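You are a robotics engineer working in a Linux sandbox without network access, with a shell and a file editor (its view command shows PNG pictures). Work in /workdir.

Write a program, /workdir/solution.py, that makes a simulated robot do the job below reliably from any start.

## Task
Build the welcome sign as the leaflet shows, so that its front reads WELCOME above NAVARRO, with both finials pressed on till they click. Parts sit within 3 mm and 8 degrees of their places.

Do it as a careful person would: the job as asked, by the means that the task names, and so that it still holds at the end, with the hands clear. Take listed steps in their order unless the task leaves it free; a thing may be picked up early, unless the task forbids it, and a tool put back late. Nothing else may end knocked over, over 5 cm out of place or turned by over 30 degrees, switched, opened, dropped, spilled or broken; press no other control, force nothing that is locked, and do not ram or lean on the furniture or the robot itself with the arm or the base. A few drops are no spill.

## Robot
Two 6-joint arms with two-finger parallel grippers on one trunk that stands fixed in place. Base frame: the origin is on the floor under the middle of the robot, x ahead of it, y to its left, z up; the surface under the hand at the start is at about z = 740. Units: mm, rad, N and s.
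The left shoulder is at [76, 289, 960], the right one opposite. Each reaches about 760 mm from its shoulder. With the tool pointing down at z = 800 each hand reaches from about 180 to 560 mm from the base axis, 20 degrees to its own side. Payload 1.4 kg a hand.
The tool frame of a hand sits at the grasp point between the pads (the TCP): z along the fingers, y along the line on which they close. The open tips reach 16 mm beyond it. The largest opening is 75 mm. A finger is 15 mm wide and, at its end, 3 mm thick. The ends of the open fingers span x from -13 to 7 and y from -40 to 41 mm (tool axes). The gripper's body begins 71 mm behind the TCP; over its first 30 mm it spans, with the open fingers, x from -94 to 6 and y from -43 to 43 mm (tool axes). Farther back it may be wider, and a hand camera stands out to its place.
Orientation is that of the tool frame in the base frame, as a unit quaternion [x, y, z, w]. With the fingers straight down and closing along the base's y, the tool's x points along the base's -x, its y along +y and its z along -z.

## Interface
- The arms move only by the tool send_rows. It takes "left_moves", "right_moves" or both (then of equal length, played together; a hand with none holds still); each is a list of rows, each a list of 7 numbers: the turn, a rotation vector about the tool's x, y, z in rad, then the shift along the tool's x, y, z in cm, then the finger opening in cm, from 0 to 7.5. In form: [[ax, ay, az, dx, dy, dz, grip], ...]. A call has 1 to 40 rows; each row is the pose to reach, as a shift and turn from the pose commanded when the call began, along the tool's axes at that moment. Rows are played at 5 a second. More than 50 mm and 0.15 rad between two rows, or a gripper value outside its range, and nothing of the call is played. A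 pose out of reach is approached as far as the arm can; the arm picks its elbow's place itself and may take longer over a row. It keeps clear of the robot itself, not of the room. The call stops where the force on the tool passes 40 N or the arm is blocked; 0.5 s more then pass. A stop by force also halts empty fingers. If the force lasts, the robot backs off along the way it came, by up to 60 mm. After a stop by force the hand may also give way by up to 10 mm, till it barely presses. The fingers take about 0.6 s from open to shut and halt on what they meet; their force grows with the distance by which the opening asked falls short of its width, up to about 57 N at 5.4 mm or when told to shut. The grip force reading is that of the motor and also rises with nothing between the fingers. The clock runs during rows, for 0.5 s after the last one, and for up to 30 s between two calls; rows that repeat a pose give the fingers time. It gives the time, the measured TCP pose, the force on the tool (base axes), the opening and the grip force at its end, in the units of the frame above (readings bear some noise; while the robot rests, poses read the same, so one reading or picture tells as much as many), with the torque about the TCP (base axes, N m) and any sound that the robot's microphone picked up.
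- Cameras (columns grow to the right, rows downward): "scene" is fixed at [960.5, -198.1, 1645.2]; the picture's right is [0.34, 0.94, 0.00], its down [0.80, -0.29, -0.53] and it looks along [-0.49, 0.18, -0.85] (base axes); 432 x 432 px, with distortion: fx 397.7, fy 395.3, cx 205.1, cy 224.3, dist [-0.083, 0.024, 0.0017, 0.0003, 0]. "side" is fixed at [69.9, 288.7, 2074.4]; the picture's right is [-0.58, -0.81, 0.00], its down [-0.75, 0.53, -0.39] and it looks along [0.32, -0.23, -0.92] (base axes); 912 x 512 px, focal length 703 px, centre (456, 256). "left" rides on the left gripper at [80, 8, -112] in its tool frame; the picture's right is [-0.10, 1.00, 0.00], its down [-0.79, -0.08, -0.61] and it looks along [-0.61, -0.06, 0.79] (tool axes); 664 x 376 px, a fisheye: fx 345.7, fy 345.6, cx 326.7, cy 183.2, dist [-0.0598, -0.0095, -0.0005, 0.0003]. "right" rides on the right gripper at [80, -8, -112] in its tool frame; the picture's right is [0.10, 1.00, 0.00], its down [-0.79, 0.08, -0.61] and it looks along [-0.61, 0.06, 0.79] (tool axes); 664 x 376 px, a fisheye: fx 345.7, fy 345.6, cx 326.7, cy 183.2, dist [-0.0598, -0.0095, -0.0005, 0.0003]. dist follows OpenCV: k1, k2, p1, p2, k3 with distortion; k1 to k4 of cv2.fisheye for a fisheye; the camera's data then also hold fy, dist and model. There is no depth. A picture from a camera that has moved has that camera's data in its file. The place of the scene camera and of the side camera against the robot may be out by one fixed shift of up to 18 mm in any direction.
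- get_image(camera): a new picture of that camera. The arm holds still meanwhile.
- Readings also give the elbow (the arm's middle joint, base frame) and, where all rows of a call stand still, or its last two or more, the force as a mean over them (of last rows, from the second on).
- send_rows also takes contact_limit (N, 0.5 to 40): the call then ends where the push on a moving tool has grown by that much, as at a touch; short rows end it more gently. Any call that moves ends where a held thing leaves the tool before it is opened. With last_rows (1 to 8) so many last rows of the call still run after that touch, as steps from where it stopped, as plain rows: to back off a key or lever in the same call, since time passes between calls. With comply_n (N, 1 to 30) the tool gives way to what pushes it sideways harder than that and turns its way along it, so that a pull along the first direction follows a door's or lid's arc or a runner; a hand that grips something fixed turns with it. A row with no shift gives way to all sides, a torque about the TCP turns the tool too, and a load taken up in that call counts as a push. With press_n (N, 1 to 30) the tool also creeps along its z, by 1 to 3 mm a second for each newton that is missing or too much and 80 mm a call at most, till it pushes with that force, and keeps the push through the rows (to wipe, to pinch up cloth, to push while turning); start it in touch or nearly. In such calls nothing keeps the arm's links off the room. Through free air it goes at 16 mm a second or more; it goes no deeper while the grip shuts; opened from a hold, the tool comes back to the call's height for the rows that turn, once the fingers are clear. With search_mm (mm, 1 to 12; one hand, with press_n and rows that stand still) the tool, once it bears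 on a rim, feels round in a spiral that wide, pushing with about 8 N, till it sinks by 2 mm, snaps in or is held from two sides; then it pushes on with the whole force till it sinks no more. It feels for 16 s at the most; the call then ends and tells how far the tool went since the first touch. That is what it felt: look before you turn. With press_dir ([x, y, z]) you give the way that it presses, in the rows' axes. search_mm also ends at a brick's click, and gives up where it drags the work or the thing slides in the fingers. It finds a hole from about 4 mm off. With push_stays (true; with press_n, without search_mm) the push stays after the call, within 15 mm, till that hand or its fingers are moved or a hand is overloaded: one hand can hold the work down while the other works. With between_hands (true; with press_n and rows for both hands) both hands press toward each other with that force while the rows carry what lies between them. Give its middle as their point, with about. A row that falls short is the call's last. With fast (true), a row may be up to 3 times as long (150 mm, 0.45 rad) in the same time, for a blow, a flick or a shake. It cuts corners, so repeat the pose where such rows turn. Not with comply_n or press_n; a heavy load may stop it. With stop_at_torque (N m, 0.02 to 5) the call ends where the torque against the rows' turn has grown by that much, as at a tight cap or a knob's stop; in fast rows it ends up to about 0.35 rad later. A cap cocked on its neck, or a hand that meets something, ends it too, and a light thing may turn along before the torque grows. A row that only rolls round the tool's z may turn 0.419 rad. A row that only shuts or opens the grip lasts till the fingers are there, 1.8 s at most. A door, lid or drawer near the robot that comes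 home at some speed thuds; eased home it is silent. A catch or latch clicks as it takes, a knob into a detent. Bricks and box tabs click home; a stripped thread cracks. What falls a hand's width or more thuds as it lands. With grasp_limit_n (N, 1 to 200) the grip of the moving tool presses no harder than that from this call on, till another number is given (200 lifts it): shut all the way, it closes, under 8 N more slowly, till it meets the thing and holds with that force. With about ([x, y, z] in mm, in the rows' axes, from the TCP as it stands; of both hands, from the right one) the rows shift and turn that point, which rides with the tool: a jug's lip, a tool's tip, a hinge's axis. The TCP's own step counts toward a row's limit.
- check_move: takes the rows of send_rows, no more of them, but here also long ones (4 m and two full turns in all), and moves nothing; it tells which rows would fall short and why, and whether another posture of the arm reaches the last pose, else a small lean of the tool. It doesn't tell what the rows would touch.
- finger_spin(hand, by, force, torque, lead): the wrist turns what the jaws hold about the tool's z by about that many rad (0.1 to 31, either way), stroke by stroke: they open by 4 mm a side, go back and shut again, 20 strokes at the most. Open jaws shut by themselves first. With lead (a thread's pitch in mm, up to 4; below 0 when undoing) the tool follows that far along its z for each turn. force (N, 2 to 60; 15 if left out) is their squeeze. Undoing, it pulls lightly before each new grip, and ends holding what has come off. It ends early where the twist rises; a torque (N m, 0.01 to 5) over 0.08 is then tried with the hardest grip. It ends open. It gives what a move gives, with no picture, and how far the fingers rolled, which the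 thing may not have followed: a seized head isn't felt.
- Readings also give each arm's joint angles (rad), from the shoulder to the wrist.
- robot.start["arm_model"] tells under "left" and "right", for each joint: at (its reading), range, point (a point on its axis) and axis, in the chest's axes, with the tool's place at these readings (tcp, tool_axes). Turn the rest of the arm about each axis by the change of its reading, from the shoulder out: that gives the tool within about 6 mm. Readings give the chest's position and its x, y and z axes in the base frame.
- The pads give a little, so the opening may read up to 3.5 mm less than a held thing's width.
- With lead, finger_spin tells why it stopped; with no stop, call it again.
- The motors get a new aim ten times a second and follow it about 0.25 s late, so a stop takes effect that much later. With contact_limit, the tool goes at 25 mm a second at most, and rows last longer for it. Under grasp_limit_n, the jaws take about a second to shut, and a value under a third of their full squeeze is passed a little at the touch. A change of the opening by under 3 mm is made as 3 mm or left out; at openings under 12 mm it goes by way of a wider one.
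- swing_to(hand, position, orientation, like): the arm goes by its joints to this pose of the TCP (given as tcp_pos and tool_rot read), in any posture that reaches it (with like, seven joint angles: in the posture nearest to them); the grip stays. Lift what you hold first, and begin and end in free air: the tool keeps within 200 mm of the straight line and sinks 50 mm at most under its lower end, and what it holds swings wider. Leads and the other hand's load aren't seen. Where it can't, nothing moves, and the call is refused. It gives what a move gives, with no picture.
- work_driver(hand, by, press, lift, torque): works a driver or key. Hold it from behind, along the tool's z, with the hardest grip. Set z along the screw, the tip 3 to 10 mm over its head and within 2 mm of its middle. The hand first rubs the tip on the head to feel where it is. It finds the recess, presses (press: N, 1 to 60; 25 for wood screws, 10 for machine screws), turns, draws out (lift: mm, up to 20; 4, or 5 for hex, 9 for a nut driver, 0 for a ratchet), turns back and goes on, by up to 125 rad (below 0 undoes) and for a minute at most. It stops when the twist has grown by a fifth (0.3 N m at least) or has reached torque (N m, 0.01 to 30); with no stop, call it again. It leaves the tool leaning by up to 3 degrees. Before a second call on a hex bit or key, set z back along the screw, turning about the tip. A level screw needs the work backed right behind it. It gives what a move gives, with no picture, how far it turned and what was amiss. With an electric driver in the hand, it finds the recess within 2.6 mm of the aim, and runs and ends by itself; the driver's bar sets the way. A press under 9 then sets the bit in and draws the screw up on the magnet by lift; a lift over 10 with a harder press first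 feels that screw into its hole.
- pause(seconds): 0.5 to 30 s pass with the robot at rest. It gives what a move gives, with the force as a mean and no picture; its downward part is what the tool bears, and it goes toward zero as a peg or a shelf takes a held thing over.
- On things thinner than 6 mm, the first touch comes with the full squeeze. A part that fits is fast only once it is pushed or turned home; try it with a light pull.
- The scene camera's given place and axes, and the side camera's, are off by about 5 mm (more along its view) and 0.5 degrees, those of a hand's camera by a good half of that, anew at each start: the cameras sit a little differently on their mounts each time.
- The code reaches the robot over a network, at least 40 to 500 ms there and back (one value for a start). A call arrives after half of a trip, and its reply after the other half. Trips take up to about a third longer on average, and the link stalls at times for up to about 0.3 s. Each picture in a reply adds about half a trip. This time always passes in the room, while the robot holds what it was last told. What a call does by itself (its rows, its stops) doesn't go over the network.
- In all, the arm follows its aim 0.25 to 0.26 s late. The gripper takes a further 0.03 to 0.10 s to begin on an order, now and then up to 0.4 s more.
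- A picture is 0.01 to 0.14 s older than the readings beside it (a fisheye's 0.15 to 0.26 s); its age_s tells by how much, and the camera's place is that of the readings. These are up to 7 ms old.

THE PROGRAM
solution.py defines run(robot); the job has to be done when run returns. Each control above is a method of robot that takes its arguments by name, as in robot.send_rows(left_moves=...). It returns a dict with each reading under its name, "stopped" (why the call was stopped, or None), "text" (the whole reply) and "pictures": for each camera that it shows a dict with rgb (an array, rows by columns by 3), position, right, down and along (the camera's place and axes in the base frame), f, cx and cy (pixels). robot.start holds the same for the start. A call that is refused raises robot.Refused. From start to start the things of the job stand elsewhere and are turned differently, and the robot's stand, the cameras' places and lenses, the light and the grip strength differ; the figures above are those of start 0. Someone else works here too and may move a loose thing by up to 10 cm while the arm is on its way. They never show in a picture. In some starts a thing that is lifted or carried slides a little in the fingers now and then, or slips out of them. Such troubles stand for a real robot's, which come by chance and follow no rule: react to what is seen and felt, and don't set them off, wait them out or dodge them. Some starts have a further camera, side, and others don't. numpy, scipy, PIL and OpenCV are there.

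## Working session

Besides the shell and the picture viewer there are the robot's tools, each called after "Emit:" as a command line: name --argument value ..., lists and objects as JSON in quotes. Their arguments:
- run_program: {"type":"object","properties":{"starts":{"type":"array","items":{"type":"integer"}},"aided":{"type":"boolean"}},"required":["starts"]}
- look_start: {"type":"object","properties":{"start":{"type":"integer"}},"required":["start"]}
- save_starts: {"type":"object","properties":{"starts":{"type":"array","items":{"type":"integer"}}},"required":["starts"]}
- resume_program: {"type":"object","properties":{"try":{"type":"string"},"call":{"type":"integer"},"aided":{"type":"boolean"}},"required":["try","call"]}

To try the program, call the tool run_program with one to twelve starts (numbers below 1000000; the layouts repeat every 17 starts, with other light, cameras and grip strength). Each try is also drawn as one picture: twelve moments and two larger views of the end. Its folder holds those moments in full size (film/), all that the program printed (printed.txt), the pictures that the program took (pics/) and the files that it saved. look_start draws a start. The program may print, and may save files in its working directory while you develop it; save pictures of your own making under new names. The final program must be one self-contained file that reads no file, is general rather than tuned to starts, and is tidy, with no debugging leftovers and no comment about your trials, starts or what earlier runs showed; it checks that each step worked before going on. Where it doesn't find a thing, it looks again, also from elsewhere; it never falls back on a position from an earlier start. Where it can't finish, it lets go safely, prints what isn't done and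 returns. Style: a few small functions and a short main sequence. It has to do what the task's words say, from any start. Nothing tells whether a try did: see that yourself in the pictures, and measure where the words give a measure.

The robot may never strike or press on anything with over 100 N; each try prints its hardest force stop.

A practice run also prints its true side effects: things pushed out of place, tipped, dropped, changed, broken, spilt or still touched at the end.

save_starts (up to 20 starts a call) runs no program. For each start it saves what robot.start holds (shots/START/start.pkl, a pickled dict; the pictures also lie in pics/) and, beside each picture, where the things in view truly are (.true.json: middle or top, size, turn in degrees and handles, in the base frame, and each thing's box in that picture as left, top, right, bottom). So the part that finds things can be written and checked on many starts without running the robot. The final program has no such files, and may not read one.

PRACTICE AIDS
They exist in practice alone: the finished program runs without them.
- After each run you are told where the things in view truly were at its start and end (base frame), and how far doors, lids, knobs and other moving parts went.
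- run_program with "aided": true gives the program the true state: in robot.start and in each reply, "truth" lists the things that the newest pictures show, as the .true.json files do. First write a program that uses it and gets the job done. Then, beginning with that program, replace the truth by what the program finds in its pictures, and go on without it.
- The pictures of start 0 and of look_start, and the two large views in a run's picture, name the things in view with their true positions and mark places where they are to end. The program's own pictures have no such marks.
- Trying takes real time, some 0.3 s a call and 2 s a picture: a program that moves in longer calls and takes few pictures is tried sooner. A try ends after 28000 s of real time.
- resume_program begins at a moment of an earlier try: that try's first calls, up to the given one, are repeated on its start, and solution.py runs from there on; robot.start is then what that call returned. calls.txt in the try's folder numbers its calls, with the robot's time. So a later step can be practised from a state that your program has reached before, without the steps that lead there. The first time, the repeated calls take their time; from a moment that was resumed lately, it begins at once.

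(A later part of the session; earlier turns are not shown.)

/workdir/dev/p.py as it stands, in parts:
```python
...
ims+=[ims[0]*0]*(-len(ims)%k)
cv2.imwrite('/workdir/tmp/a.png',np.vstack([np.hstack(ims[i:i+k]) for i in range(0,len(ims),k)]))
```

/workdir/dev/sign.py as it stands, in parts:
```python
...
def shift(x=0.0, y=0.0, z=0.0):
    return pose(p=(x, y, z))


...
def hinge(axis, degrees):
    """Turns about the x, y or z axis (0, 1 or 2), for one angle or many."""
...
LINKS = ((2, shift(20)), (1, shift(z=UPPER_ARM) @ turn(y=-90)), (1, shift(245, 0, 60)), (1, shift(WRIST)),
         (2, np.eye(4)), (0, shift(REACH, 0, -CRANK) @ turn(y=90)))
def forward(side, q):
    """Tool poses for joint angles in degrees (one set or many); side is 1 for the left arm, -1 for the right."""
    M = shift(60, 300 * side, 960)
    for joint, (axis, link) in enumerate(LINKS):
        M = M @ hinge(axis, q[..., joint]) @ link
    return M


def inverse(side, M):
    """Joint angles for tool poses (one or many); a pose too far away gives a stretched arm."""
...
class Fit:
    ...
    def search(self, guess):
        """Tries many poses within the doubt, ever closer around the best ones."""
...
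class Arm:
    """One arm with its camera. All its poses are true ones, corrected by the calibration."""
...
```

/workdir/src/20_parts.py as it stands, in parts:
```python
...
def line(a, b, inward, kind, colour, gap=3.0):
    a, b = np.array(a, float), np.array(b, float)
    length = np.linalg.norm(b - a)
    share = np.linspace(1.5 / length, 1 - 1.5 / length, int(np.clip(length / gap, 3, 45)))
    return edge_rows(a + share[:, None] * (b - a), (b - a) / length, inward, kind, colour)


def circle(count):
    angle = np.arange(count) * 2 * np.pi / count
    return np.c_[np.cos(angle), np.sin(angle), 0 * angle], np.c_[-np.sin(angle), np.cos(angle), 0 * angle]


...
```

```bash
cd /workdir; cat src/60_plan.py
```

```text
# ---------------------------------------------------------------- choosing an arm, a hold and a way

PAD, FINGERTIP = np.array([-3.0, 0.0, 9.0]), np.array([6.5, 0.0, 16.0])


class Hold:
    """A way to grip a part: the pose of the pads on it, and how wide it is there.

    Only a hold that is final suits the part's place in the sign.
    """

    def __init__(self, pads, width, cost, final=False):
        self.grip = pads @ shift(*-PAD)
        self.width, self.opening, self.cost, self.final = width, width + 16, cost, final


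def holds_around(z, reach, axes, width, cost=2):
    """Holds from all round the y axes of these turns, with the pads drawn toward the hand."""
    facings = [axis @ turn(y=lean) for axis in axes for lean in np.arange(0, 360, 7.5)]
    return [Hold(shift(*[0, 0, z] - np.clip(1.6 * facing[:3, 2], -1, 1) * reach) @ facing, width, cost) for facing in facings]


def slot_pinch(y, lean):
    """The hold on what lies between two slots, with a fingertip's corner as deep in each as it goes."""
    slope = np.tan(np.radians(lean))
    depth = SLOT[1] / (slope + 1 / slope)
    corner = aim((0, y - SLOT[1] / 2 + depth * slope, -depth), 90, lean)
    return Hold(corner @ shift(*PAD - FINGERTIP), 2 * PITCH - SLOT[0], abs(lean - 30) / 10, lean < 51)


HOLDS = {
    BLOCK: [Hold(aim((0, 0, 40), 90, lean), 32, abs(lean - 25) / 10 + 12 * (lean > 35), True) for lean in range(15, 46, 5)]
    + [hold for axes, width in (([turn(z=90), turn(z=-90)], 32), ([turn(), turn(z=180)], 16), ([FORWARD, BACKWARD], 46))
       for hold in holds_around(23, (10, 5, 17), axes, width)],
    POST: [Hold(aim((0, 0, 58), 90, lean), 24, abs(lean - 19) / 4 + 25 * (lean > 25), True) for lean in range(15, 36, 5)]
    + holds_around(58, (3, 3, 8), [turn()], 24)
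    + [Hold(aim((0, 0, 103), yaw, lean), 10, 3) for yaw in range(0, 90, 15) for lean in range(10, 140, 10)],
    FINIAL: [Hold(aim((0, 0, BALL_Z), 90, lean), 24, abs(lean - 20) / 5, True) for lean in range(10, 36, 5)]
    + holds_around(BALL_Z, 0, [turn()], 24) + holds_around(BALL_Z, 0, [turn(x=-25), turn(x=25)], 24, 4)
    + holds_around(18.5, 0, [FORWARD, BACKWARD], 37, 6)[::48],
    RAIL: [slot_pinch(0, lean) for lean in (25, 30, 35, 40, 45, 52)] + [Hold(aim((0, 0, -8), 0, lean), 32, 3) for lean in range(-10, 41, 10)]
    + [Hold(shift(z=-11) @ side @ aim((0, 0, 10), 0, lean), 22, 3) for side in (FORWARD, BACKWARD) for lean in range(-10, 41, 10)],
    BASE: [slot_pinch(-ROW_Y, lean) for lean in range(25, 51, 5)]}


def hover_over(shape, where, tool):
    """The pose short of a grip from which the camera sees the part, with the fingers clear above it."""
    back = tool @ shift(z=-15)
    tips = apply(back, [FINGERTIP, (-11, 0, 16)])[:, 2].min()
    return shift(z=max(apply(where, shape.points)[:, 2].max() + 14 - tips, 15)) @ back


def clears_table(arm, tools, opening):
    """Which of the tool poses point downward, with the hand and its camera above the table."""
    corners = np.vstack([hand_corners(opening), apply(arm.mount, CAMERA_CORNERS)])
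    return (tools[..., 2, 2] < -0.2) & ((tools[..., 2, :3] @ corners.T).min(-1) + tools[..., 2, 3] > TABLE)


def free_places(scene, part, keep_clear=()):
    """Poses on the table where the part would rest with room around it."""
    shape, rail = part.shape, part.shape is RAIL
    free = np.uint8((scene.from_edge > (8 if rail else 25)) & (scene.from_leaflet > 20))
    for other in [*scene.others(part), *keep_clear]:
        outline = (apply(other.pose, other.shape.points)[:, :2] - [MAP_X[0], MAP_Y[0]]) / CELL
        cv2.fillConvexPoly(free, cv2.convexHull(np.int32(outline.round())), 0)
    room = depth_in(free > 0)
    lying = [turn(x=86), turn(x=-86)] if shape is FINIAL else [FORWARD, BACKWARD] + [SIDEWAYS, inv(SIDEWAYS)] * (shape is BLOCK)
    facings = [np.eye(4)] + lying * bool(tilt(part.pose) > 45)
    spine = np.c_[np.linspace(-160, 160, 17) * rail, np.zeros((17, 2))]
    x, y, yaw = DICE.uniform((230, -480, -np.pi), (620, 480, np.pi), (40000 if rail else 8000, 3)).T
    if rail:  # there is mostly a strip of room in front of the base
        x[::10], y[::10], _ = apply(scene.base.pose, DICE.uniform((-120, -220, 0), (120, -80, 0), (4000, 3))).T
        yaw[::10] = np.radians(DICE.normal(heading(scene.base.pose), 5, 4000))
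    along = np.stack([x[:, None] + spine[:, 0] * np.cos(yaw)[:, None], y[:, None] + spine[:, 0] * np.sin(yaw)[:, None]], -1)
    roomy = np.flatnonzero(on_map(room, along).min(1) > (27 if rail else 42 if len(facings) == 1 else 70))
    return [shift(x[i], y[i], TABLE) @ turn(z=np.degrees(yaw[i])) @ resting(shape, facings[i % len(facings)])
            for i in roomy[:1600 * min(len(facings), 3) // len(shape.turns)]]


class Route:
    """The cheapest chain of grips that takes a part to its target, by way of places on the table.

    Without a target, any of the places will do. arm, hold, start and end tell the first move.
    """

    def __init__(self, scene, part, target=None, places=(), tolls=0.0):
        self.scene, self.part, self.aimed = scene, part, target is not None
        self.poses = np.array([part.pose, *places] + [target] * self.aimed)[:, None] @ part.shape.turns
        self.options = list(itertools.product(scene.arms, HOLDS[part.shape]))
        self.tolls = np.zeros(len(self.poses))
        self.tolls[1:1 + len(places)] = tolls
        self.costs = np.stack([self.reach_costs(arm, hold) for arm, hold in self.options], -1)
        self.total, checked = np.inf, set()
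        while len(checked) < 1000:
            total, chain = self.cheapest()
            if total == np.inf:
                return
            if checked.issuperset(chain):
                self.total, self.arrives = total, len(chain) == 2
                self.arm, self.hold = self.options[chain[0][2]]
                self.start, self.end = (self.poses[entry[:2]] for entry in chain[:2])
                return
            for entry in set(chain) - checked:
                checked.add(entry)
                self.costs[entry] += self.room_cost(*entry)
            self.costs[tuple(zip(*checked))] -= 0.03  # in time, what is known to work wins over what might

    def __bool__(self):
        return bool(self.total < np.inf)

    def reach_costs(self, arm, hold):
        """What this arm and hold cost at each pose, going by the joints and the table alone."""
        tools = self.poses @ hold.grip
        costs = np.full(tools.shape[:2], np.inf, np.float32)
        usable = clears_table(arm, tools, hold.opening)
        if self.aimed:  # the sign's ends are too far off for the other hand to work at
            usable[-1] &= hold.final and (self.part.shape in (BLOCK, RAIL, BASE) or arm is self.scene.nearer_arm(self.poses[-1, 0, :3, 3]))
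        leeway = arm.leeway(tools[usable])
        cost = hold.cost + 3 * self.scene.tried.count((arm, hold))
        costs[usable] = np.where(leeway > 1, cost + 5 * ramp(leeway, 22, 1) ** 2, np.inf)
        return costs

    def room_cost(self, place, variant, option):
        (arm, hold), where = self.options[option], self.poses[place, variant]
        tool = where @ hold.grip
        hover = hover_over(self.part.shape, where, tool)
        if self.aimed and place == len(self.poses) - 1:
            clear = self.scene.room_for_hand(arm, tool, hold.width, [self.part, self.scene.base, *self.scene.all(RAIL)]) > -3
            return 0 if clear and arm.leeway(np.array([tool, shift(z=20) @ tool])).min() > 8 else np.inf
        room = min(self.scene.room_for_hand(arm, blend(tool, hover, t), hold.opening, [self.part]) for t in (0, 0.5, 1))
        return 6 * ramp(room, 12, 2) if room > 2 and arm.leeway(hover) > -3 else np.inf

    def cheapest(self):
        """The cost of the cheapest way, and the (place, variant, option) of each pick and each put on it."""
        costs = self.costs.min(1)
        totals, trail, chains = np.r_[0, np.full(len(costs) - 1, np.inf)], [], []
        for _ in range(6 if self.aimed and len(costs) > 2 else 1):
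            picks = totals[:, None] + costs
            puts = picks.min(0) + costs + 15 + self.tolls[:, None]
            trail.append((picks.argmin(0), puts.argmin(1)))
            totals = np.r_[np.inf, puts.min(1)[1:]]
            place, chain = len(costs) - 1 if self.aimed else totals.argmin(), []
            total = totals[place]
            for sources, options in trail[::-1]:
                option = options[place]
                chain = [(p, self.costs[p, :, option].argmin(), option) for p in (sources[option], place)] + chain
                place = sources[option]
            chains.append((total, chain))
        return min(chains, key=lambda found: found[0])


def route_to(scene, parts, target):
    """The first of these parts that can go straight to the target with ease, else the cheapest way of any."""
    for part in parts:
        route = Route(scene, part, target)
        if route.total < 36:
            return route
    routes = []
    for part in parts:
        places = free_places(scene, part)
        routes.append(Route(scene, part, target, places, [np.linalg.norm(p[:2, 3] - part.middle[:2]) / 200 for p in places]))
    return min(routes, key=lambda route: route.total)


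def route_aside(scene, part, keep_clear):
    """The way to a handy free place that is clear of these parts."""
    places = free_places(scene, part, keep_clear)
    handy = np.array([350, 0] if part.shape is RAIL else [420, np.sign(part.middle[1]) * 330])
    tolls = [np.linalg.norm(p[:2, 3] - handy) / 40 + np.abs(np.cos(np.radians(heading(p)))) * 4 for p in places]
    return Route(scene, part, None, places, tolls)


def room_to_set_down(scene, arm, where):
    """The least of the joints' leeway and the hand's room, with the held part at this pose."""
    tool = where @ inv(arm.held.local)
    return min(arm.leeway(tool), scene.room_for_hand(arm, tool, arm.opening + 14))


def place_for_held(scene, arm):
    """The nearest free place where the hand can set its part down: as it is held or, failing that, as it was taken."""
    part = arm.held
    for part.local in (part.local, inv(arm.hold.grip)):
        places = (np.array(free_places(scene, part))[:, None] @ part.shape.turns).reshape(-1, 4, 4)
        tools = places @ inv(part.local)
        far = np.linalg.norm(places[:, :2, 3] - part.middle[:2], axis=1) + 200 * ramp(arm.leeway(tools), 25, 3)
        usable = np.flatnonzero(clears_table(arm, tools, arm.opening + 14) & (arm.leeway(tools) > 3))
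        for where in places[usable[np.argsort(far[usable])[:300]]]:
            if room_to_set_down(scene, arm, where) > 3:
                return where
    raise Trouble(f"there is no place to put the {part} down")


def base_move(scene):
    """Where to draw the base so that both hands reach all of it, and the poses it passes; None if it lies well."""
    start, best = scene.base.pose, (np.inf, None)
    fixed = scene.all(HOLDER) + scene.all(POST)
    goals = [shift(x, y, TABLE + 26) @ turn(z=yaw) for x in range(440, 530, 20) for y in range(-60, 101, 20) for yaw in (-100, -90, -80)]
    for goal in [start] + goals:
        cost = max(goal[0, 3] - 450, 0) * 1.5 + abs(goal[1, 3]) * 0.4 + abs(heading(goal) + 90) + 55 * (goal is not start)
        if cost < best[0] and on_map(scene.from_edge, apply(goal, BASE.points)).min() > 20:
            passed = [Part(BASE, blend(start, goal, share)) for share in np.linspace(0.1, 1, 8)] if goal is not start else []
            cost += sum(1000 if part in fixed else 25 for part in in_the_way(scene, passed))
            best = min(best, (cost, passed), key=lambda option: option[0])
    return best[1]


def in_the_way(scene, passed):
    return [part for part in scene.others(scene.base) if any(
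        distances(apply(part.pose, part.shape.points), ghost).min() < min(7, distances(apply(part.pose, part.shape.points), scene.base).min() - 1)
        for ghost in passed)]
```

```bash
cd /workdir; cat src/70_moves.py src/80_main.py
```

```text
# ---------------------------------------------------------------- taking and leaving parts

DOWN = np.array([0.0, 0.0, -1.0])


def sight_held(scene, arm, view):
    """Corrects the held part's pose in the hand, where it may have slid or turned; False if it is not seen there."""
    slides = [view.tool @ shift(*PAD) @ turn(y=angle) @ shift(*[0, 0, slide] - PAD) @ arm.held.local
              for angle in (0, 12, -12, 24, -24, 36, -36) for slide in (0, 8)]
    return sight(scene, view, arm.held, (2, 0.5, 2, 0.6, 2.5, 0.6), (), view.tool[:3, :3], slides[1:], 0.64)


def check_hold(scene, arm, view):
    """Raises Trouble unless the view shows the held part much as it was taken."""
    seen = sight_held(scene, arm, view)
    slide = step_of(shift(*-PAD) @ arm.held.local @ arm.hold.grip @ shift(*PAD))
    if not seen or np.linalg.norm(slide[:3]) > 9 or np.linalg.norm(slide[3:]) > 15:
        raise Trouble(f"the {arm.held} has slid in the fingers")


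def sight_host(scene, view, host, *left_out):
    """Corrects the pose of the sign, going by its base or by the rail on it."""
    base, local = scene.base, host.local
    base.put(level(base.pose, TABLE + 26))
    if not sight(scene, view, host, (3, 3, 2, 0.4, 0.4, 1), scene.riders(host, *left_out), guesses=slots_off(host)):
        raise Trouble(f"the {host} is not where it was")
    if host is not base:
        base.put(host.pose @ inv(local))
        host.local = local


def find_again(scene, view, part):
    """Makes sure of a part, and of a block's letter, from close by."""
    if part is scene.base:
        return sight_host(scene, view, part)
    if part.host:
        return check_seat(scene, view, part, 8)
    slant = 0.5 if tilt(part.pose) < 3 else 2
    before, doubt = part.middle, (4, 4, 2, slant, slant, 2 if part.shape is RAIL else 7)
    if not sight(scene, view, part, doubt, guesses=slots_off(part)) or np.linalg.norm(part.middle - before) > 14:
        scene.forget(part)
        raise Trouble(f"the {part} is not where it was")
    if part.shape is BLOCK:
        letter, scores = part.letter, np.array([letter_scores(view, part.pose @ flip, scene.others(part)) for flip in FLIPS])
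        if scores.max() > max(scores[0].max(), 0) + 0.2:
            scene.forget(part)
            raise Trouble(f"the {part} is the other way round")
        part.scores = part.scores + scores[0]
        scene.name_letters()
        if part.letter != letter:
            raise Trouble(f"the {letter} reads {part.letter} from close by")
    scene.review(view, part)


def take(scene, arm, part, hold, start):
    """Grips the part where it stands; start is its pose as the hold counts it."""
    log("take", part, arm.name, start, "lean", 180 - tilt(start @ hold.grip), "final", hold.final)
    part.put(start, part.host)
    scene.tried.append((arm, hold))
    arm.grip = hold.opening
    travel(scene, arm, hover_over(part.shape, part.pose, part.pose @ hold.grip))
    arm.settle(arm.goal)
    find_again(scene, arm.look(), part)
    grip = part.pose @ hold.grip
    if np.linalg.norm(grip[:3, 3] - (start @ hold.grip)[:3, 3]) > 16 or scene.room_for_hand(arm, grip, hold.opening, [part]) < -2:
        raise Trouble(f"the {part} has to be taken another way")
    pinch = part.shape in (BASE, RAIL)
    arm.feel((shift(z=10) @ grip, NO_FORCE, row_count(arm.goal, grip, 20)), (grip, DOWN * 2 * pinch, 3), calm=5 + 3 * pinch, shake=0.5)
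    log("   at grip", step_of(inv(arm.pose) @ grip))
    arm.set_grip(0)
    log("   gripped", arm.opening, step_of(inv(arm.pose) @ grip))
    if abs(arm.opening + 1 - hold.width) > 2.5:
        raise Trouble(f"the fingers closed to {arm.opening:.0f} mm on the {part}")
    part.put(arm.pose @ nudge(step_of(inv(arm.pose) @ grip) * [1, 0, 1, 0, 1, 0]) @ inv(hold.grip), arm)
    arm.held, arm.hold = part, hold


def pick_up(scene, route):
    take(scene, route.arm, route.part, route.hold, route.start)
    route.arm.move(shift(z=30) @ route.arm.goal, 12)
    (check_hold if route.aimed and route.arrives else sight_held)(scene, route.arm, route.arm.look())


def let_go(arm, spare, host=None):
    """Takes the strain out of the arm, opens the fingers by a little and draws them off upward."""
    part = arm.held
    arm.feel((arm.pose, NO_FORCE, 2), shake=0.4, calm=3)
    part.put(part.pose, host)
    arm.held = None
    arm.set_grip(arm.opening + spare)
    arm.move(shift(z=hover_over(part.shape, part.pose, arm.goal)[2, 3] - arm.goal[2, 3] + 8) @ arm.goal, 10)


def put_down(scene, arm, where):
    """Sets the held part on the table. If it cannot be set down squarely, it has to be looked for afterwards."""
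    part = arm.held
    if room_to_set_down(scene, arm, where) < -3:
        where = place_for_held(scene, arm)
    planned = part.local
    travel(scene, arm, shift(z=25) @ where @ inv(planned))
    square = sight_held(scene, arm, arm.look()) and room_to_set_down(scene, arm, where) >= -3
    part.local = part.local if square else planned
    arm.settle(shift(z=8) @ where @ inv(part.local))
    goal = where @ inv(part.local)
    for _ in range(3):
        arm.feel((goal, 2.5 * DOWN, 5), shake=0.5, calm=5)
        drop = goal[2, 3] - arm.pose[2, 3]
        log("   sunk", drop)
        if drop < 2:
            break
        goal = shift(z=-drop) @ goal
    let_go(arm, 14)
    part.put(shift(*(part.middle - Part(part.shape, where).middle)[:2]) @ where)
    if not square:
        scene.forget(part)


def relocate(scene, route):
    pick_up(scene, route)
    log("   to", route.end)
    put_down(scene, route.arm, route.end)


def draw_base(scene, route):
    """Slides the base over the table."""
    arm = route.arm
    take(scene, arm, scene.base, route.hold, route.start)
    goal = route.end @ inv(scene.base.local)
    pull = 4 * unit(goal[:3, 3] - arm.goal[:3, 3]) + DOWN
    arm.feel((arm.goal, pull, 3), (goal, pull, row_count(arm.goal, goal, 12)), shake=0, calm=1)
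    let_go(arm, 16)
    locate_base(scene, look_at(scene, arm, [scene.base.middle]))
    if np.linalg.norm((scene.base.pose - route.end)[:3, 3]) > 35:
        raise Trouble("the base did not follow the hand")


# ---------------------------------------------------------------- seating parts in the sign

def line_up(scene, arm, host, offset):
    """Brings the held part to a pose against its host, going by the camera."""
    part = arm.held
    travel(scene, arm, shift(z=10) @ host.pose @ offset @ inv(part.local))
    for attempt in range(5):
        view = arm.look()
        check_hold(scene, arm, view)
        sight_host(scene, view, host)
        miss = step_of(inv(host.pose @ offset) @ part.pose)
        log("   miss", miss)
        if attempt and np.linalg.norm(miss[:3] * [1, 1, 0.8]) < 2 + attempt / 2:
            return
        arm.settle(host.pose @ offset @ inv(part.local))
    raise Trouble(f"the {part} cannot be lined up with its place")


def short_of(part, seat):
    """How far a part stands above its seat; of the rail, each of the two ends."""
    ends = np.array([(-POST_X, 0, 0), (POST_X, 0, 0)]) * (part.shape is RAIL)
    return apply(inv(seat) @ part.pose, ends)[:, 2]


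def slide_in(scene, arm, host, local):
    """Sets a corner of a block or post into its hole, slides it to the hole's corner, rights it and pushes it home."""
    part = arm.held
    half, depth, roll, past = ((16, 8), SLOT_DEPTH, 5, 0.6) if part.shape is BLOCK else ((7.8, 7.8), TENON, 10, 2)
    corner = np.array([half[0], -half[1], 0])

    def tipped(x, y, z, share=1.0):
        return local @ shift(*corner + [x, y, z + depth]) @ turn(x=11 * share, y=roll * share) @ shift(*-corner)

    def step(offset, push, rows):
        return host.pose @ offset @ inv(part.local), host.pose[:3, :3] @ push, rows

    line_up(scene, arm, host, tipped(-2.5, 4, 5))
    lever = apply(part.pose, corner) - arm.pose[:3, 3]
    arm.feel(step(tipped(-2.5, 4, -2), (0, 0, -1.5), 4), step(tipped(0.4, 3, -2.5), (1.2, 0, -1.5), 5),
             step(tipped(0.4, -past, -3.5), (1, -1.5, -2), 6), step(tipped(0.3, -past, -7, 0), (0.5, -0.7, -2.5), 9),
             step(local @ shift(y=-past / 2), (0, 0, -4), 5), lever=lever, calm=6)


PECKS = np.vstack([np.zeros((1, 2)), 1.9 * circle(6)[1][[0, 3, 1, 4, 2, 5], :2], 3.6 * circle(9)[1][:, :2]])


def lower_over(scene, arm, host, local):
    """Sets the rail or a finial onto the pins. An end that rests on its pin is lifted and tried a little aside."""
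    part, rail = arm.held, arm.held.shape is RAIL
    top, ends, resting_ends = PIN_END + (22 if rail else 2), np.zeros((2, 2)), np.ones(2, bool)

    def step(offset, push, rows):
        return host.pose @ local @ offset @ inv(part.local), push * DOWN, rows

    line_up(scene, arm, host, local @ shift(z=top + 7))
    for x, y in PECKS:
        ends[:, 0], ends[resting_ends, 1] = x if resting_ends.all() else ends[0, 0], y
        aside = shift(*ends.mean(0)) @ turn(z=np.degrees((ends[1, 1] - ends[0, 1]) / (2 * POST_X)))
        arm.feel(step(shift(z=top + 5) @ aside, 0, 4), step(shift(z=top - 9) @ aside, 0.5, 9), calm=3)
        resting_ends = short_of(part, host.pose @ local) > top - 4
        log("   peck", ends.ravel(), short_of(part, host.pose @ local))
        if not resting_ends.any():
            return arm.feel(step(shift(z=0 if rail else 2), 3, 14 if rail else 3), calm=5)


SEATING = {  # the way in, how far the part may stop short, and how far the fingers have room to open
    BLOCK: (slide_in, 3, 5), POST: (slide_in, 3, 12), RAIL: (lower_over, 4, 14), FINIAL: (lower_over, 6.5, 10)}


def seat(scene, arm, host, local, turned):
    """Puts the held part, turned that way, into its place in the sign, lets go and checks that it sits there."""
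    part = arm.held
    way_in, short, spare = SEATING[part.shape]
    for attempt in range(4):
        way_in(scene, arm, host, local @ shift(*DICE.normal(size=2) * 0.5 * attempt) @ turned)
        log("   seated?", step_of(inv(host.pose @ local @ turned) @ part.pose))
        if short_of(part, host.pose @ local).mean() < short:
            part.put(host.pose @ local @ turned, arm)
            let_go(arm, spare, host)
            part.local = local
            return check_seat(scene, arm.look(), part, 5) if part.shape is not FINIAL else None
        arm.move(shift(z=25) @ arm.pose, 10)
    raise Trouble(f"the {part} does not go into its place")


def check_seat(scene, view, part, allowed):
    """How far the view shows a part off its place. If it is higher than allowed, it counts as loose and Trouble is raised."""
    local = part.local
    sight_host(scene, view, part.host, part)
    if not sight(scene, view, part, (1.5, 1.5, 2, 2, 2, 2)):
        scene.forget(part)
        raise Trouble(f"the {part} is not in its place")
    miss = step_of(inv(local) @ part.local)
    log("   sits", part, miss)
    if abs(miss[2]) > allowed or (np.abs(miss[3:5]).max() > 7 and part.shape is not FINIAL):
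        part.put(part.pose)
        raise Trouble(f"the {part} does not sit right")
    part.local = local
    return miss


def press_home(scene, finial):
    """Grips a finial on its pin with the nearer arm, which is the stiffer, and presses ever harder till it clicks."""
    arm, rail, local = scene.nearer_arm(finial.middle), finial.host, finial.local
    start = shift(*finial.pose[:3, 3]) @ turn(z=bearing(arm, finial.middle) - 90)
    holds = [Hold(aim((0, 0, BALL_Z + 1), 90, lean), 24, 0) for lean in range(8, 41, 3)]
    take(scene, arm, finial, next((hold for hold in holds if arm.leeway(start @ hold.grip) > 8), holds[-1]), start)
    grip, arm.heard, arm.held = arm.pose, "", None
    finial.put(rail.pose @ local, rail)
    for force in (12, 20, 26, 31, 35, 39):
        arm.feel((grip, force * DOWN, 4), shake=0.4, calm=3)
        log("   pressed", force, (arm.pose - grip)[:3, 3], arm.reply[arm.name + "_ft_force"], arm.heard)
        finial.pressed = "snap" in arm.heard or "click" in arm.heard
        if finial.pressed:
            break
    arm.feel((grip, NO_FORCE, 6), shake=0.4, calm=3)
    open_and_rise(arm)
    if not finial.pressed:
        raise Trouble("the finial did not click")


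def press_down(scene, block, x):
    """Presses with the shut fingers on a block's top, at x from its middle."""
    arm = scene.nearer_arm(block.middle)
    touches = [aim((x, 0, 46), 90, lean) @ inv(shift(*FINGERTIP)) for lean in range(25, 50, 5)]
    touch = next((touch for touch in touches if arm.leeway(block.pose @ touch) > 8), touches[-1])
    arm.grip, block.pressed = 0, True
    travel(scene, arm, shift(z=20) @ block.pose @ touch)
    arm.settle(arm.goal)
    sight_host(scene, arm.look(), block.host, block)
    arm.feel((block.pose @ touch, NO_FORCE, 6), (block.pose @ touch, 6 * DOWN, 4), calm=5)
    arm.move(shift(z=40) @ arm.goal, 8)


def open_and_rise(arm):
    if arm.grip == 0:
        arm.set_grip(min(arm.opening + 14, OPEN))
    arm.move(shift(z=45) @ arm.goal, 12)
# ---------------------------------------------------------------- the job

PATIENCE = 20  # so many steps may go wrong before the job is given up


def draw_base_near(scene):
    """Takes one step toward having the base within easy reach; False if there is none to take."""
    passed = base_move(scene)
    for part in in_the_way(scene, passed):
        route = route_aside(scene, part, passed)
        if route:
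            relocate(scene, route)
            return True
    route = Route(scene, scene.base, passed[-1].pose) if passed and not in_the_way(scene, passed) else None
    if route:
        draw_base(scene, route)
    return bool(route)


def sits_at(part, seat):
    """Whether a loose part has come to sit in this seat."""
    misses = [step_of(inv(seat) @ part.pose @ turned) for turned in part.shape.turns]
    return any(np.linalg.norm(miss[:2]) < 6 and abs(miss[2]) < 4 and np.linalg.norm(miss[3:]) < 10 for miss in misses)


def advance(scene):
    """Makes the next move of the assembly."""
    if len(steps_left(scene)) == len(STEPS) and draw_base_near(scene):
        return
    for finial in scene.all(FINIAL):
        if finial.host and not finial.pressed:
            return press_home(scene, finial)
    if not steps_left(scene):
        return inspect(scene)
    shape, letter, host, local = steps_left(scene)[0]
    host = scene.all(host)[0]
    loose = sorted((part for part in scene.all(shape) if part.letter == letter and not part.host), key=lambda part: -part.middle[1])
    for part in loose:
        if sits_at(part, host.pose @ local):
            return part.put(host.pose @ local, host)
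    route = route_to(scene, loose, host.pose @ local)
    if not route:
        return make_room(scene, loose[0])
    if not route.arrives:
        return relocate(scene, route)
    pick_up(scene, route)
    seat(scene, route.arm, host, local, inv(host.pose @ local) @ route.end)


def make_room(scene, part):
    """Moves a neighbour away from a part that no hand can take; if that cannot be, the part is looked for anew."""
    loose = [other for other in scene.others(part, scene.base) if not other.host and other.shape is not HOLDER]
    gaps = {other: distances(apply(part.pose, part.shape.points), other).min() for other in loose}
    for other in sorted((other for other in loose if gaps[other] < 60), key=gaps.get):
        route = route_aside(scene, other, [Part(BASE, level(part.pose, TABLE))])
        if route:
            return relocate(scene, route)
    scene.forget(part)
    raise Trouble(f"no hand can bring the {part} to its place")


def inspect(scene):
    """Checks from the front that each letter stands in its slot and reads right. One that is wedged is pressed down."""
    for host, y in ((scene.base, -ROW_Y), (scene.all(RAIL)[0], 0)):
        middle = apply(host.pose, [0, y, 15])
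        arm = scene.nearer_arm(middle)
        goals = [looking_at(arm, middle, heading(scene.base.pose) + 90, lean, DICE.uniform(220, 250)) for lean in range(25, 50, 5)]
        arm.grip = OPEN
        travel(scene, arm, next((goal for goal in goals if arm.leeway(goal) > 5), goals[-1]))
        view = arm.look()
        for block in (block for block in scene.all(BLOCK) if block.host is host):
            miss = check_seat(scene, view, block, 3 if block.pressed else 6)
            if (miss[2] > 1.2 or abs(miss[4]) > 2.5) and not block.pressed:
                return press_down(scene, block, np.clip(-3 * miss[4], -9, 9))
            scores = letter_scores(view, block.pose, scene.others(block))
            log("   reads", block, list(GLYPHS)[scores.argmax()], scores.max())
            if scores[list(GLYPHS).index(block.letter)] < scores.max() - 0.2:
                raise Stuck(f"the {block} does not read right")
    scene.finished = True


def free_hands(scene):
    """Frees the hands after a step that went wrong. A part that is still gripped is set down on the table."""
    for arm in scene.arms:
        if arm.held is scene.base:
            arm.held = scene.base.put(scene.base.pose)
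        if arm.held and arm.opening < EMPTY:
            scene.forget(arm.held)
        if arm.held:
            arm.move(shift(z=30) @ arm.goal, 12)
            put_down(scene, arm, place_for_held(scene, arm))
        if arm.grip == 0 or scene.room_for_hand(arm, arm.goal, arm.opening) < 10:
            open_and_rise(arm)


def assemble(scene):
    """Works through the steps. After one that went wrong, the hands are freed and the base is located anew."""
    troubles, shaken = 0, False
    while not scene.finished:
        try:
            if shaken:
                free_hands(scene)
                locate_base(scene, look_at(scene, scene.nearer_arm(scene.base.middle), [scene.base.middle]))
            shaken = False
            survey(scene)
            advance(scene)
            scene.tried.clear()
        except Trouble as trouble:
            log("TROUBLE", trouble)
            troubles, shaken = troubles + 1, True
            if troubles > PATIENCE:
                raise Stuck(trouble) from trouble


def clear_away(scene):
    """Empties both hands and takes them away from the sign."""
    for _ in range(3):
        with contextlib.suppress(Trouble):
            free_hands(scene)
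            for arm in scene.arms:
                travel(scene, arm, arm.rest)
            return


def run(robot):
    arms = [Arm(robot, "left", 1), Arm(robot, "right", -1)]
    try:
        scene = Scene(arms, calibrate(arms))
    except Trouble as trouble:
        return print(f"The sign is not begun: {trouble}.")
    try:
        assemble(scene)
        print("The sign is built.")
    except Stuck as reason:
        left = [f"{shape.name} {letter}".strip() for shape, letter, _, _ in steps_left(scene)]
        print(f"The sign is not done: {reason}. Still to be put in: {', '.join(left) or 'nothing'}.")
    finally:
        clear_away(scene)
```

```bash
cd /workdir/dev; cat > t51.py <<'E'
import pickle,re,collections,numpy as np,sys
sys.path.insert(0,'.')
import sign
from sign import *
d=pickle.load(open('../runs/036_start4/probe.pkl','rb'))
print(len(d))
c=collections.Counter(re.sub(r'[-\d.]+','#',t)[:220] for s,q,t in d)
for k,v in c.most_common(14): print(v,k)
E
python3 t51.py; cat /workdir/solution.py; cat t50.py
```

```text
700
413 every row is in reach
40 right hand would fall short: row # (row #: the arm would meet the robot's body; short by # mm and # rad; no clear posture reaches the last pose from here; it does with the tool turned by [#, #, #] rad about the base axes
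26 left hand would fall short: row # (row #: the arm would meet the robot's body; short by # mm and # rad; no clear posture reaches the last pose from here; it does with the tool turned by [#, #, #] rad about the base axes)
15 left hand would fall short: row #, # (row #: the arm would meet the robot's body; short by # mm and # rad; no clear posture reaches the last pose from here)
13 right hand would fall short: row #, # (row #: the arm would meet the robot's body; short by # mm and # rad; no clear posture reaches the last pose from here; it does with the tool turned by [#, #, #] rad about the base a
12 left hand would fall short: row #, # (row #: the arm would meet the robot's body; short by # mm and # rad; no clear posture reaches the last pose from here; it does with the tool turned by [#, #, #] rad about the base ax
12 right hand would fall short: row #, # (row #: the arm would meet the robot's body; short by # mm and # rad; no clear posture reaches the last pose from here)
8 left hand would fall short: row #, #, # (row #: the arm would meet the robot's body; short by # mm and # rad; no clear posture reaches the last pose from here)
7 left hand would fall short: row #, #, #, #, # (row #: joint # at its end (# is at the shoulder); short by # mm and # rad; no clear posture reaches the last pose from here; it does with the tool turned by [#, #, #] rad ab
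6 left hand would fall short: row # (row #: joint # at its end (# is at the shoulder); short by # mm and # rad; another posture of the arm reaches the last pose)
6 right hand would fall short: row #, #, # (row #: the arm would meet the robot's body; short by # mm and # rad; no clear posture reaches the last pose from here)
6 right hand would fall short: row #, #, #, #, #, #, # (row #: joint # at its end (# is at the shoulder); short by # mm and # rad; no clear posture reaches the last pose from here)
6 right hand would fall short: row #, #, #, #, #, # (row #: the arm would meet the robot's body; short by # mm and # rad; no clear posture reaches the last pose from here)
5 left hand would fall short: row #, #, #, #, #, #, # (row #: joint # at its end (# is at the shoulder); short by # mm and # rad; no clear posture reaches the last pose from here)
import sys; sys.path.insert(0,'/workdir/dev')
from harness import *
def run(robot):
    arms=[Arm(robot,'left',1),Arm(robot,'right',-1)]
    for a in arms: a.anchor(); a.move(a.rest)
    rng=np.random.default_rng(1); R=[]
    for a in arms:
        Q=rng.uniform(JOINT_LOW,JOINT_HIGH,(400000,6)); T=forward(a.side,Q)
        wrist=T[:,:3,3]-REACH*T[:,:3,2]-CRANK*T[:,:3,0]
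        ok=(T[:,2,2]<-.2)&(T[:,2,3]>745)&(T[:,2,3]<960)&(from_robot(T,a.given_mount)>2)&(wrist[:,0]<230)&((T@a.given_mount)[:,2,3]>760)&(np.abs(T[:,1,3])<560)
        for q in Q[ok][:350]:
            q0=inverse(a.side,a.command); up=inverse(a.side,shift(z=max(0,1000-forward(a.side,q)[2,3]))@forward(a.side,q))
            path=[q0+(up-q0)*t for t in np.linspace(0,1,9)[1:]]+[up+(q-up)*t for t in np.linspace(0,1,5)[1:]]
            steps=[step_of(inv(a.command)@forward(a.side,p)) for p in path]
            rows=[[*np.radians(s[3:]).tolist(),*(s[:3]/10).tolist(),4.0] for s in steps]
            try: r=robot.check_move(**{a.name+'_moves':rows}); txt=r['text']
            except robot.Refused as e: txt='REFUSED '+str(e)
            R.append((a.side,q,txt))
    pickle.dump(R,open('probe.pkl','wb'))
    for t in list({t[:60]:t for _,_,t in R}.values())[:3]: print(t[:400])
from harness import *
sign.log=lambda *a:None
def pts(arm,q):
    M=shift(60,300*arm.side,960); out=[]
    for j,(axis,link) in enumerate(LINKS):
        M=M@hinge(axis,q[j])@link; out.append(M[:3,3].round().astype(int).tolist())
    return out[1:],(M@arm.given_mount)[:3,3].round()
for run,cks in (('035_start44',(410,417,420,423,426,429)),('029_start21',(1152,))):
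  for ck in cks:
    try: sc=pickle.load(open(f'/workdir/runs/{run}/s{ck:04d}.pkl','rb'))[1]
    except Exception as e: print(ck,'none'); continue
    l=[l for l in open(f'/workdir/runs/{run}/log.txt') if l.startswith(f'[{ck} ') and 'take' in l][0]
    lean=float(l.split('lean')[1].split()[0]); arm=sc.arms['right' in l]
    xyz=np.array(l.split('[')[2].split(']')[0].split(),float); part=min(sc.parts,key=lambda p:np.linalg.norm(p.pose[:3,3]-xyz))
    for h in HOLDS[part.shape]:
        for t in part.shape.turns:
            st=part.pose@t; tool=st@h.grip
            if abs(180-tilt(tool)-lean)<.02 and abs((heading(st)-float(l.split('/')[1])+180)%360-180)<.2 and abs(tilt(st)-float(l.split('/')[2].split()[0]))<.2 and arm.leeway(tool)>0:
                hv=hover_over(part.shape,st,tool); q=arm.joints(hv); print(run,ck,q.round(),*pts(arm,q),round(float(arm.from_robot(q))))
```

```bash
cd /workdir/dev; cat > t51.py <<'E'
import pickle,re,collections,numpy as np,sys
sys.path.insert(0,'.')
import sign
from sign import *
d=pickle.load(open('../runs/036_start4/probe.pkl','rb'))
st=pickle.load(open('../shots/4/start.pkl','rb'))
class R: start=st
arms={1:Arm(R,'left',1),-1:Arm(R,'right',-1)}
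def pts(side,q):
    M=shift(60,300*side,960); out=[]
    for j,(axis,link) in enumerate(LINKS):
        M=M@hinge(axis,q[j])@link; out.append(M[:3,3].copy())
    return out,M
pos,neg=[],[]
for s,q,t in d:
    a=arms[s]
    q0=inverse(s,a.rest); up=inverse(s,shift(z=max(0,1000-forward(s,q)[2,3]))@forward(s,q))
    path=[q0+(up-q0)*t_ for t_ in np.linspace(0,1,9)[1:]]+[up+(q-up)*t_ for t_ in np.linspace(0,1,5)[1:]]
    m=re.search(r'\(row (\d+): ([^;]*); short by ([\d.]+) mm and ([\d.]+)',t)
    if 'every row' in t: neg+= [(s,p) for p in path[7:]]
    elif m and 'body' in m.group(2):
        rows=[int(x) for x in re.search(r'short: row ([\d, ]+)',t).group(1).split(',')]
        k=int(m.group(1)); pos.append((s,path[k-1],k,rows,float(m.group(3)),float(m.group(4))))
pickle.dump((pos,neg),open('/workdir/tmp/body.pkl','wb'))
print(len(pos),len(neg))
print([t for s,q,t in d if 'body' in t][3])
import matplotlib; matplotlib.use('Agg'); import matplotlib.pyplot as plt
fig,ax=plt.subplots(3,3,figsize=(17,15))
def feats(s,q):
    o,M=pts(s,q); 
    f=[o[3],(M@shift(-44,0,-110))[:3,3],(M@arms[s].given_mount)[:3,3]]
    return np.array(f)*[1,s,1]
P=np.array([feats(p[0],p[1]) for p in pos]); N=np.array([feats(*n) for n in neg]); sh=np.array([p[4] for p in pos])
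for i,name in enumerate(['wrist','body','cam']):
    for j,(u,v) in enumerate([(0,1),(0,2),(1,2)]):
        ax[i,j].scatter(N[:,i,u],N[:,i,v],s=4,c='g'); ax[i,j].scatter(P[:,i,u],P[:,i,v],s=14,c=np.clip(sh,0,40),cmap='autumn'); ax[i,j].set_title(name+' '+'xyz'[u]+'xyz'[v]); ax[i,j].grid()
plt.tight_layout(); plt.savefig('/workdir/tmp/a.png',dpi=70)
E
python3 t51.py
```

```text
174 2065
left hand would fall short: row 12 (row 12: the arm would meet the robot's body; short by 28.0 mm and 0.0 rad; no clear posture reaches the last pose from here; it does with the tool turned by [0.017, 0.314, -0.419] rad about the base axes)Traceback (most recent call last):
  File "/workdir/dev/t51.py", line 27, in <module>
    import matplotlib; matplotlib.use('Agg'); import matplotlib.pyplot as plt
    ^^^^^^^^^^^^^^^^^
ModuleNotFoundError: No module named 'matplotlib'
```

```bash
cd /workdir/dev; python3 - <<'E'
s=open('t51.py').read()
s=s[:s.index("import matplotlib")]+'''
def feats(s,q):
    o,M=pts(s,q); 
    f=[o[3],(M@shift(-44,0,-110))[:3,3],(M@arms[s].given_mount)[:3,3]]
    return np.array(f)*[1,s,1]
P=np.array([feats(p[0],p[1]) for p in pos]); N=np.array([feats(*n) for n in neg]); sh=np.array([p[4] for p in pos])
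img=np.full((1200,1500,3),255,np.uint8)
lo=np.array([-100,-200,740]); 
for i,name in enumerate(['wrist','body','cam']):
    for j,(u,v) in enumerate([(0,1),(0,2),(1,2)]):
        t=np.full((400,500,3),255,np.uint8); k=.55
        for g in range(-200,1400,100):
            cv2.line(t,(int((g-lo[u])*k),0),(int((g-lo[u])*k),400),(220,220,220)); cv2.putText(t,str(g),(int((g-lo[u])*k),395),0,.35,(0,0,0))
            cv2.line(t,(0,400-int((g-lo[v])*k)),(500,400-int((g-lo[v])*k)),(220,220,220)); cv2.putText(t,str(g),(0,400-int((g-lo[v])*k)),0,.35,(0,0,0))
        for A,c,r in ((N,(0,160,0),1),(P,(0,0,255),2)):
            for p in A[:,i]: cv2.circle(t,(int((p[u]-lo[u])*k),400-int((p[v]-lo[v])*k)),r,c,-1)
        cv2.putText(t,name+' '+'xyz'[u]+'xyz'[v],(380,15),0,.5,(0,0,0))
        img[i*400:i*400+400,j*500:j*500+500]=t
cv2.imwrite('/workdir/tmp/a.png',img)
'''
open('t51.py','w').write(s)
E
python3 t51.py
```

```text
174 2065
left hand would fall short: row 12 (row 12: the arm would meet the robot's body; short by 28.0 mm and 0.0 rad; no clear posture reaches the last pose from here; it does with the tool turned by [0.017, 0.314, -0.419] rad about the base axes)
```

View /workdir/tmp/a.png

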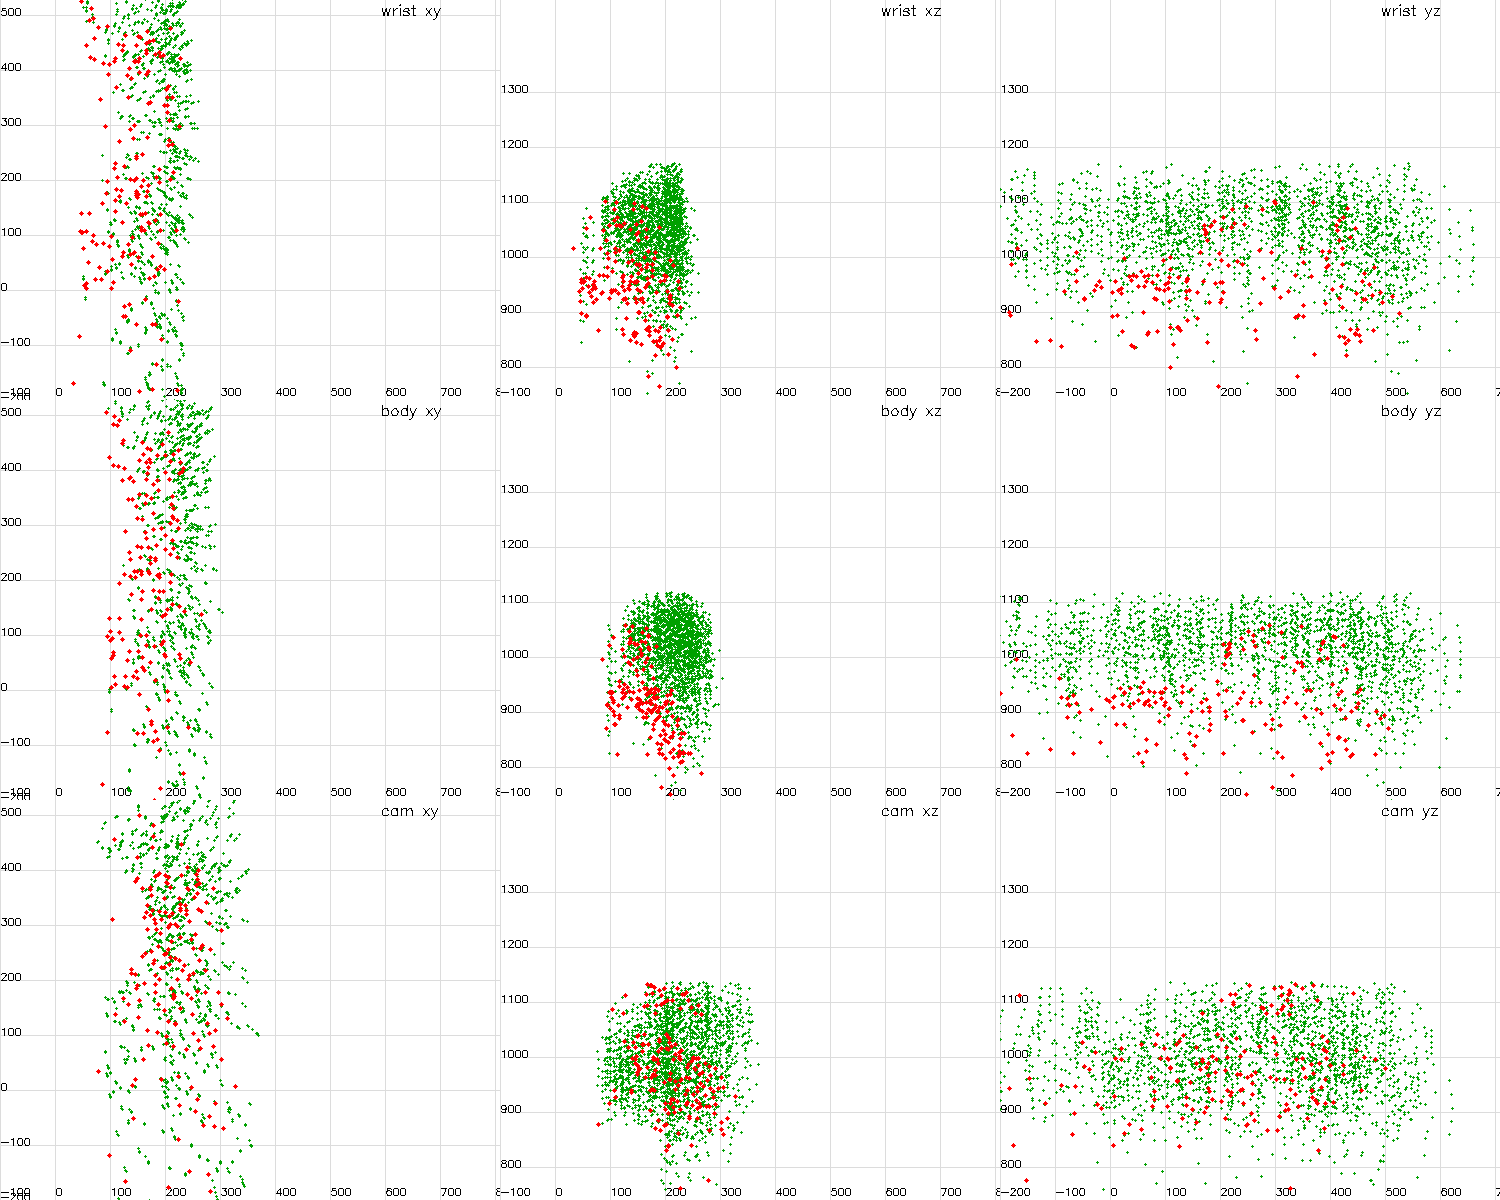

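```bash
cd /workdir/dev; cat > t52.py <<'E'
import pickle,numpy as np,sys,itertools
sys.path.insert(0,'.')
from sign import *
pos,neg=pickle.load(open('/workdir/tmp/body.pkl','rb'))
TP=np.array([forward(p[0],p[1]) for p in pos]); TN=np.array([forward(*n) for n in neg])
def f(T,pt):
    x,y,z=(T@shift(*pt))[:,:3,3].T
    return np.hypot(np.maximum(x-160,0),np.maximum(z-843,0)),np.hypot(x-60,np.abs(y)-300)
res=[]
for px,pz in itertools.product((-70,-44,-20),(-80,-110,-140,-166,-200)):
    (a,b),(c,d)=f(TP,(px,0,pz)),f(TN,(px,0,pz))
    for s,r in itertools.product(range(40,140,5),range(80,170,5)):
        miss=((a>s)&(b>r)).mean(); cost=((c<=s)|(d<=r)).mean()
        res.append((miss+.35*cost,miss,cost,px,pz,s,r))
for r in sorted(res)[:12]: print(np.round(r,3))
for pt,s,r in (((-44,0,-110),100,125),((-44,0,-110),110,135)):
    a,b=f(TP,pt); m=(a>s)&(b>r)
    print(pt,m.sum())
    for p,T,aa,bb in zip([p for p,k in zip(pos,m) if k],TP[m],a[m],b[m]): print('  ',p[0],p[1].round(),round(aa),round(bb),p[4],p[5],(T@shift(*pt))[:3,3].round())
q=np.array([-69,24,145,1,36,103.]); print(f(forward(1,q)[None],(-44,0,-110)))
E
python3 t52.py
```

```text
[ 6.10e-02  1.10e-02  1.42e-01 -4.40e+01 -8.00e+01  1.10e+02  1.45e+02]
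[ 6.20e-02  6.00e-03  1.61e-01 -4.40e+01 -8.00e+01  1.15e+02  1.45e+02]
[ 6.40e-02  2.30e-02  1.16e-01 -4.40e+01 -8.00e+01  1.00e+02  1.45e+02]
[ 6.40e-02  1.70e-02  1.33e-01 -4.40e+01 -8.00e+01  1.10e+02  1.40e+02]
[ 6.50e-02  1.10e-02  1.52e-01 -4.40e+01 -8.00e+01  1.10e+02  1.50e+02]
[ 6.50e-02  1.10e-02  1.53e-01 -4.40e+01 -8.00e+01  1.15e+02  1.40e+02]
[ 6.60e-02  6.00e-03  1.71e-01 -4.40e+01 -8.00e+01  1.15e+02  1.50e+02]
[ 6.60e-02  2.90e-02  1.08e-01 -4.40e+01 -8.00e+01  1.00e+02  1.40e+02]
[ 6.70e-02  1.10e-02  1.58e-01 -2.00e+01 -8.00e+01  1.15e+02  1.50e+02]
[ 6.70e-02  2.30e-02  1.27e-01 -4.40e+01 -8.00e+01  1.00e+02  1.50e+02]
[ 6.80e-02  2.30e-02  1.29e-01 -4.40e+01 -8.00e+01  1.05e+02  1.45e+02]
[ 6.80e-02  1.70e-02  1.46e-01 -2.00e+01 -8.00e+01  1.15e+02  1.45e+02]
(-44, 0, -110) 24
   1 [-85.  19. 129.  55.  67.  10.] 104 255 6.0 0.0 [131.  56. 947.]
   1 [-71.  24. 111.  14. -14.  53.] 121 240 30.0 0.0 [179. -92. 963.]
   1 [ 52. -30. 153.  39.   1. -63.] 136 166 11.0 0.0 [162. 431. 979.]
   1 [ 42.  -2. 146.  84. -46. -30.] 143 126 8.0 0.122 [176. 350. 985.]
   1 [ 51. -16. 132.  84. -20.  -8.] 197 152 5.0 0.035 [ 169.  406. 1040.]
   1 [-29.  -9. 153.  33. -19.  75.] 102 181 21.0 0.0 [209. 197. 933.]
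   1 [-93.  51.  61.  71.  69.  80.] 155 132 28.0 0.07 [  87. -170.  998.]
   1 [-61.  -4. 144.  30.  -2.  74.] 103 226 30.0 0.0 [166. 101. 945.]
   1 [-68.  -8. 156. -14.   3.  48.] 113 259 8.0 0.0 [158.  61. 956.]
   1 [-33.  -8. 149.  43.   7.  62.] 110 176 4.0 0.0 [211. 211. 941.]
   1 [-66.  13. 125.  33.  -2.  79.] 103 307 10.0 0.0 [183.  18. 944.]
   -1 [ 50.  -8. 137.  88. -32. -65.] 172 140 3.0 0.105 [ 171. -214. 1015.]
   -1 [-42. -15. 158.  42.  42.  70.] 102 144 3.0 0.0 [ 189. -364.  940.]
   -1 [ 48. -22. 141.  74. -29. -83.] 176 137 22.0 0.0 [ 170. -218. 1019.]
   -1 [-91. -12. 141.  89.  46.  73.] 180 129 4.0 1.431 [  98. -424. 1023.]
   -1 [-52.  -2. 138.  86.  28.  28.] 157 144 17.0 0.227 [ 168. -396. 1000.]
   -1 [ 74.   6. 157. -44. -31. -99.] 101 283 5.0 0.0 [163. -37. 944.]
   -1 [ 31. -12. 140.  89. -39. -77.] 180 130 8.0 0.297 [ 185. -265. 1021.]
   -1 [ 66. -17. 142.  86. -45. -85.] 182 128 17.0 0.314 [ 146. -206. 1025.]
   -1 [ 55. -10. 141.  84. -32. -37.] 161 131 7.0 0.244 [ 158. -213. 1004.]
   -1 [ 50.  53. 145. -47. -76. -82.] 107 262 20.0 0.0 [ 267. -139.  790.]
   -1 [ 89. -15. 169. -12. -72. 110.] 105 177 3.0 0.0 [ 117. -132.  948.]
   -1 [ 54.  -9. 140.  88. -31. -59.] 166 127 6.0 0.262 [ 157. -217. 1009.]
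   -1 [  48.  -22.  164.    3.   17. -109.] 102 192 7.0 0.0 [ 176. -147.  943.]
(-44, 0, -110) 8
   1 [-71.  24. 111.  14. -14.  53.] 121 240 30.0 0.0 [179. -92. 963.]
   1 [ 52. -30. 153.  39.   1. -63.] 136 166 11.0 0.0 [162. 431. 979.]
   1 [ 51. -16. 132.  84. -20.  -8.] 197 152 5.0 0.035 [ 169.  406. 1040.]
   1 [-68.  -8. 156. -14.   3.  48.] 113 259 8.0 0.0 [158.  61. 956.]
   1 [-33.  -8. 149.  43.   7.  62.] 110 176 4.0 0.0 [211. 211. 941.]
   -1 [ 50.  -8. 137.  88. -32. -65.] 172 140 3.0 0.105 [ 171. -214. 1015.]
   -1 [ 48. -22. 141.  74. -29. -83.] 176 137 22.0 0.0 [ 170. -218. 1019.]
   -1 [-52.  -2. 138.  86.  28.  28.] 157 144 17.0 0.227 [ 168. -396. 1000.]
(array([24.61958374]), array([255.91047212]))
```

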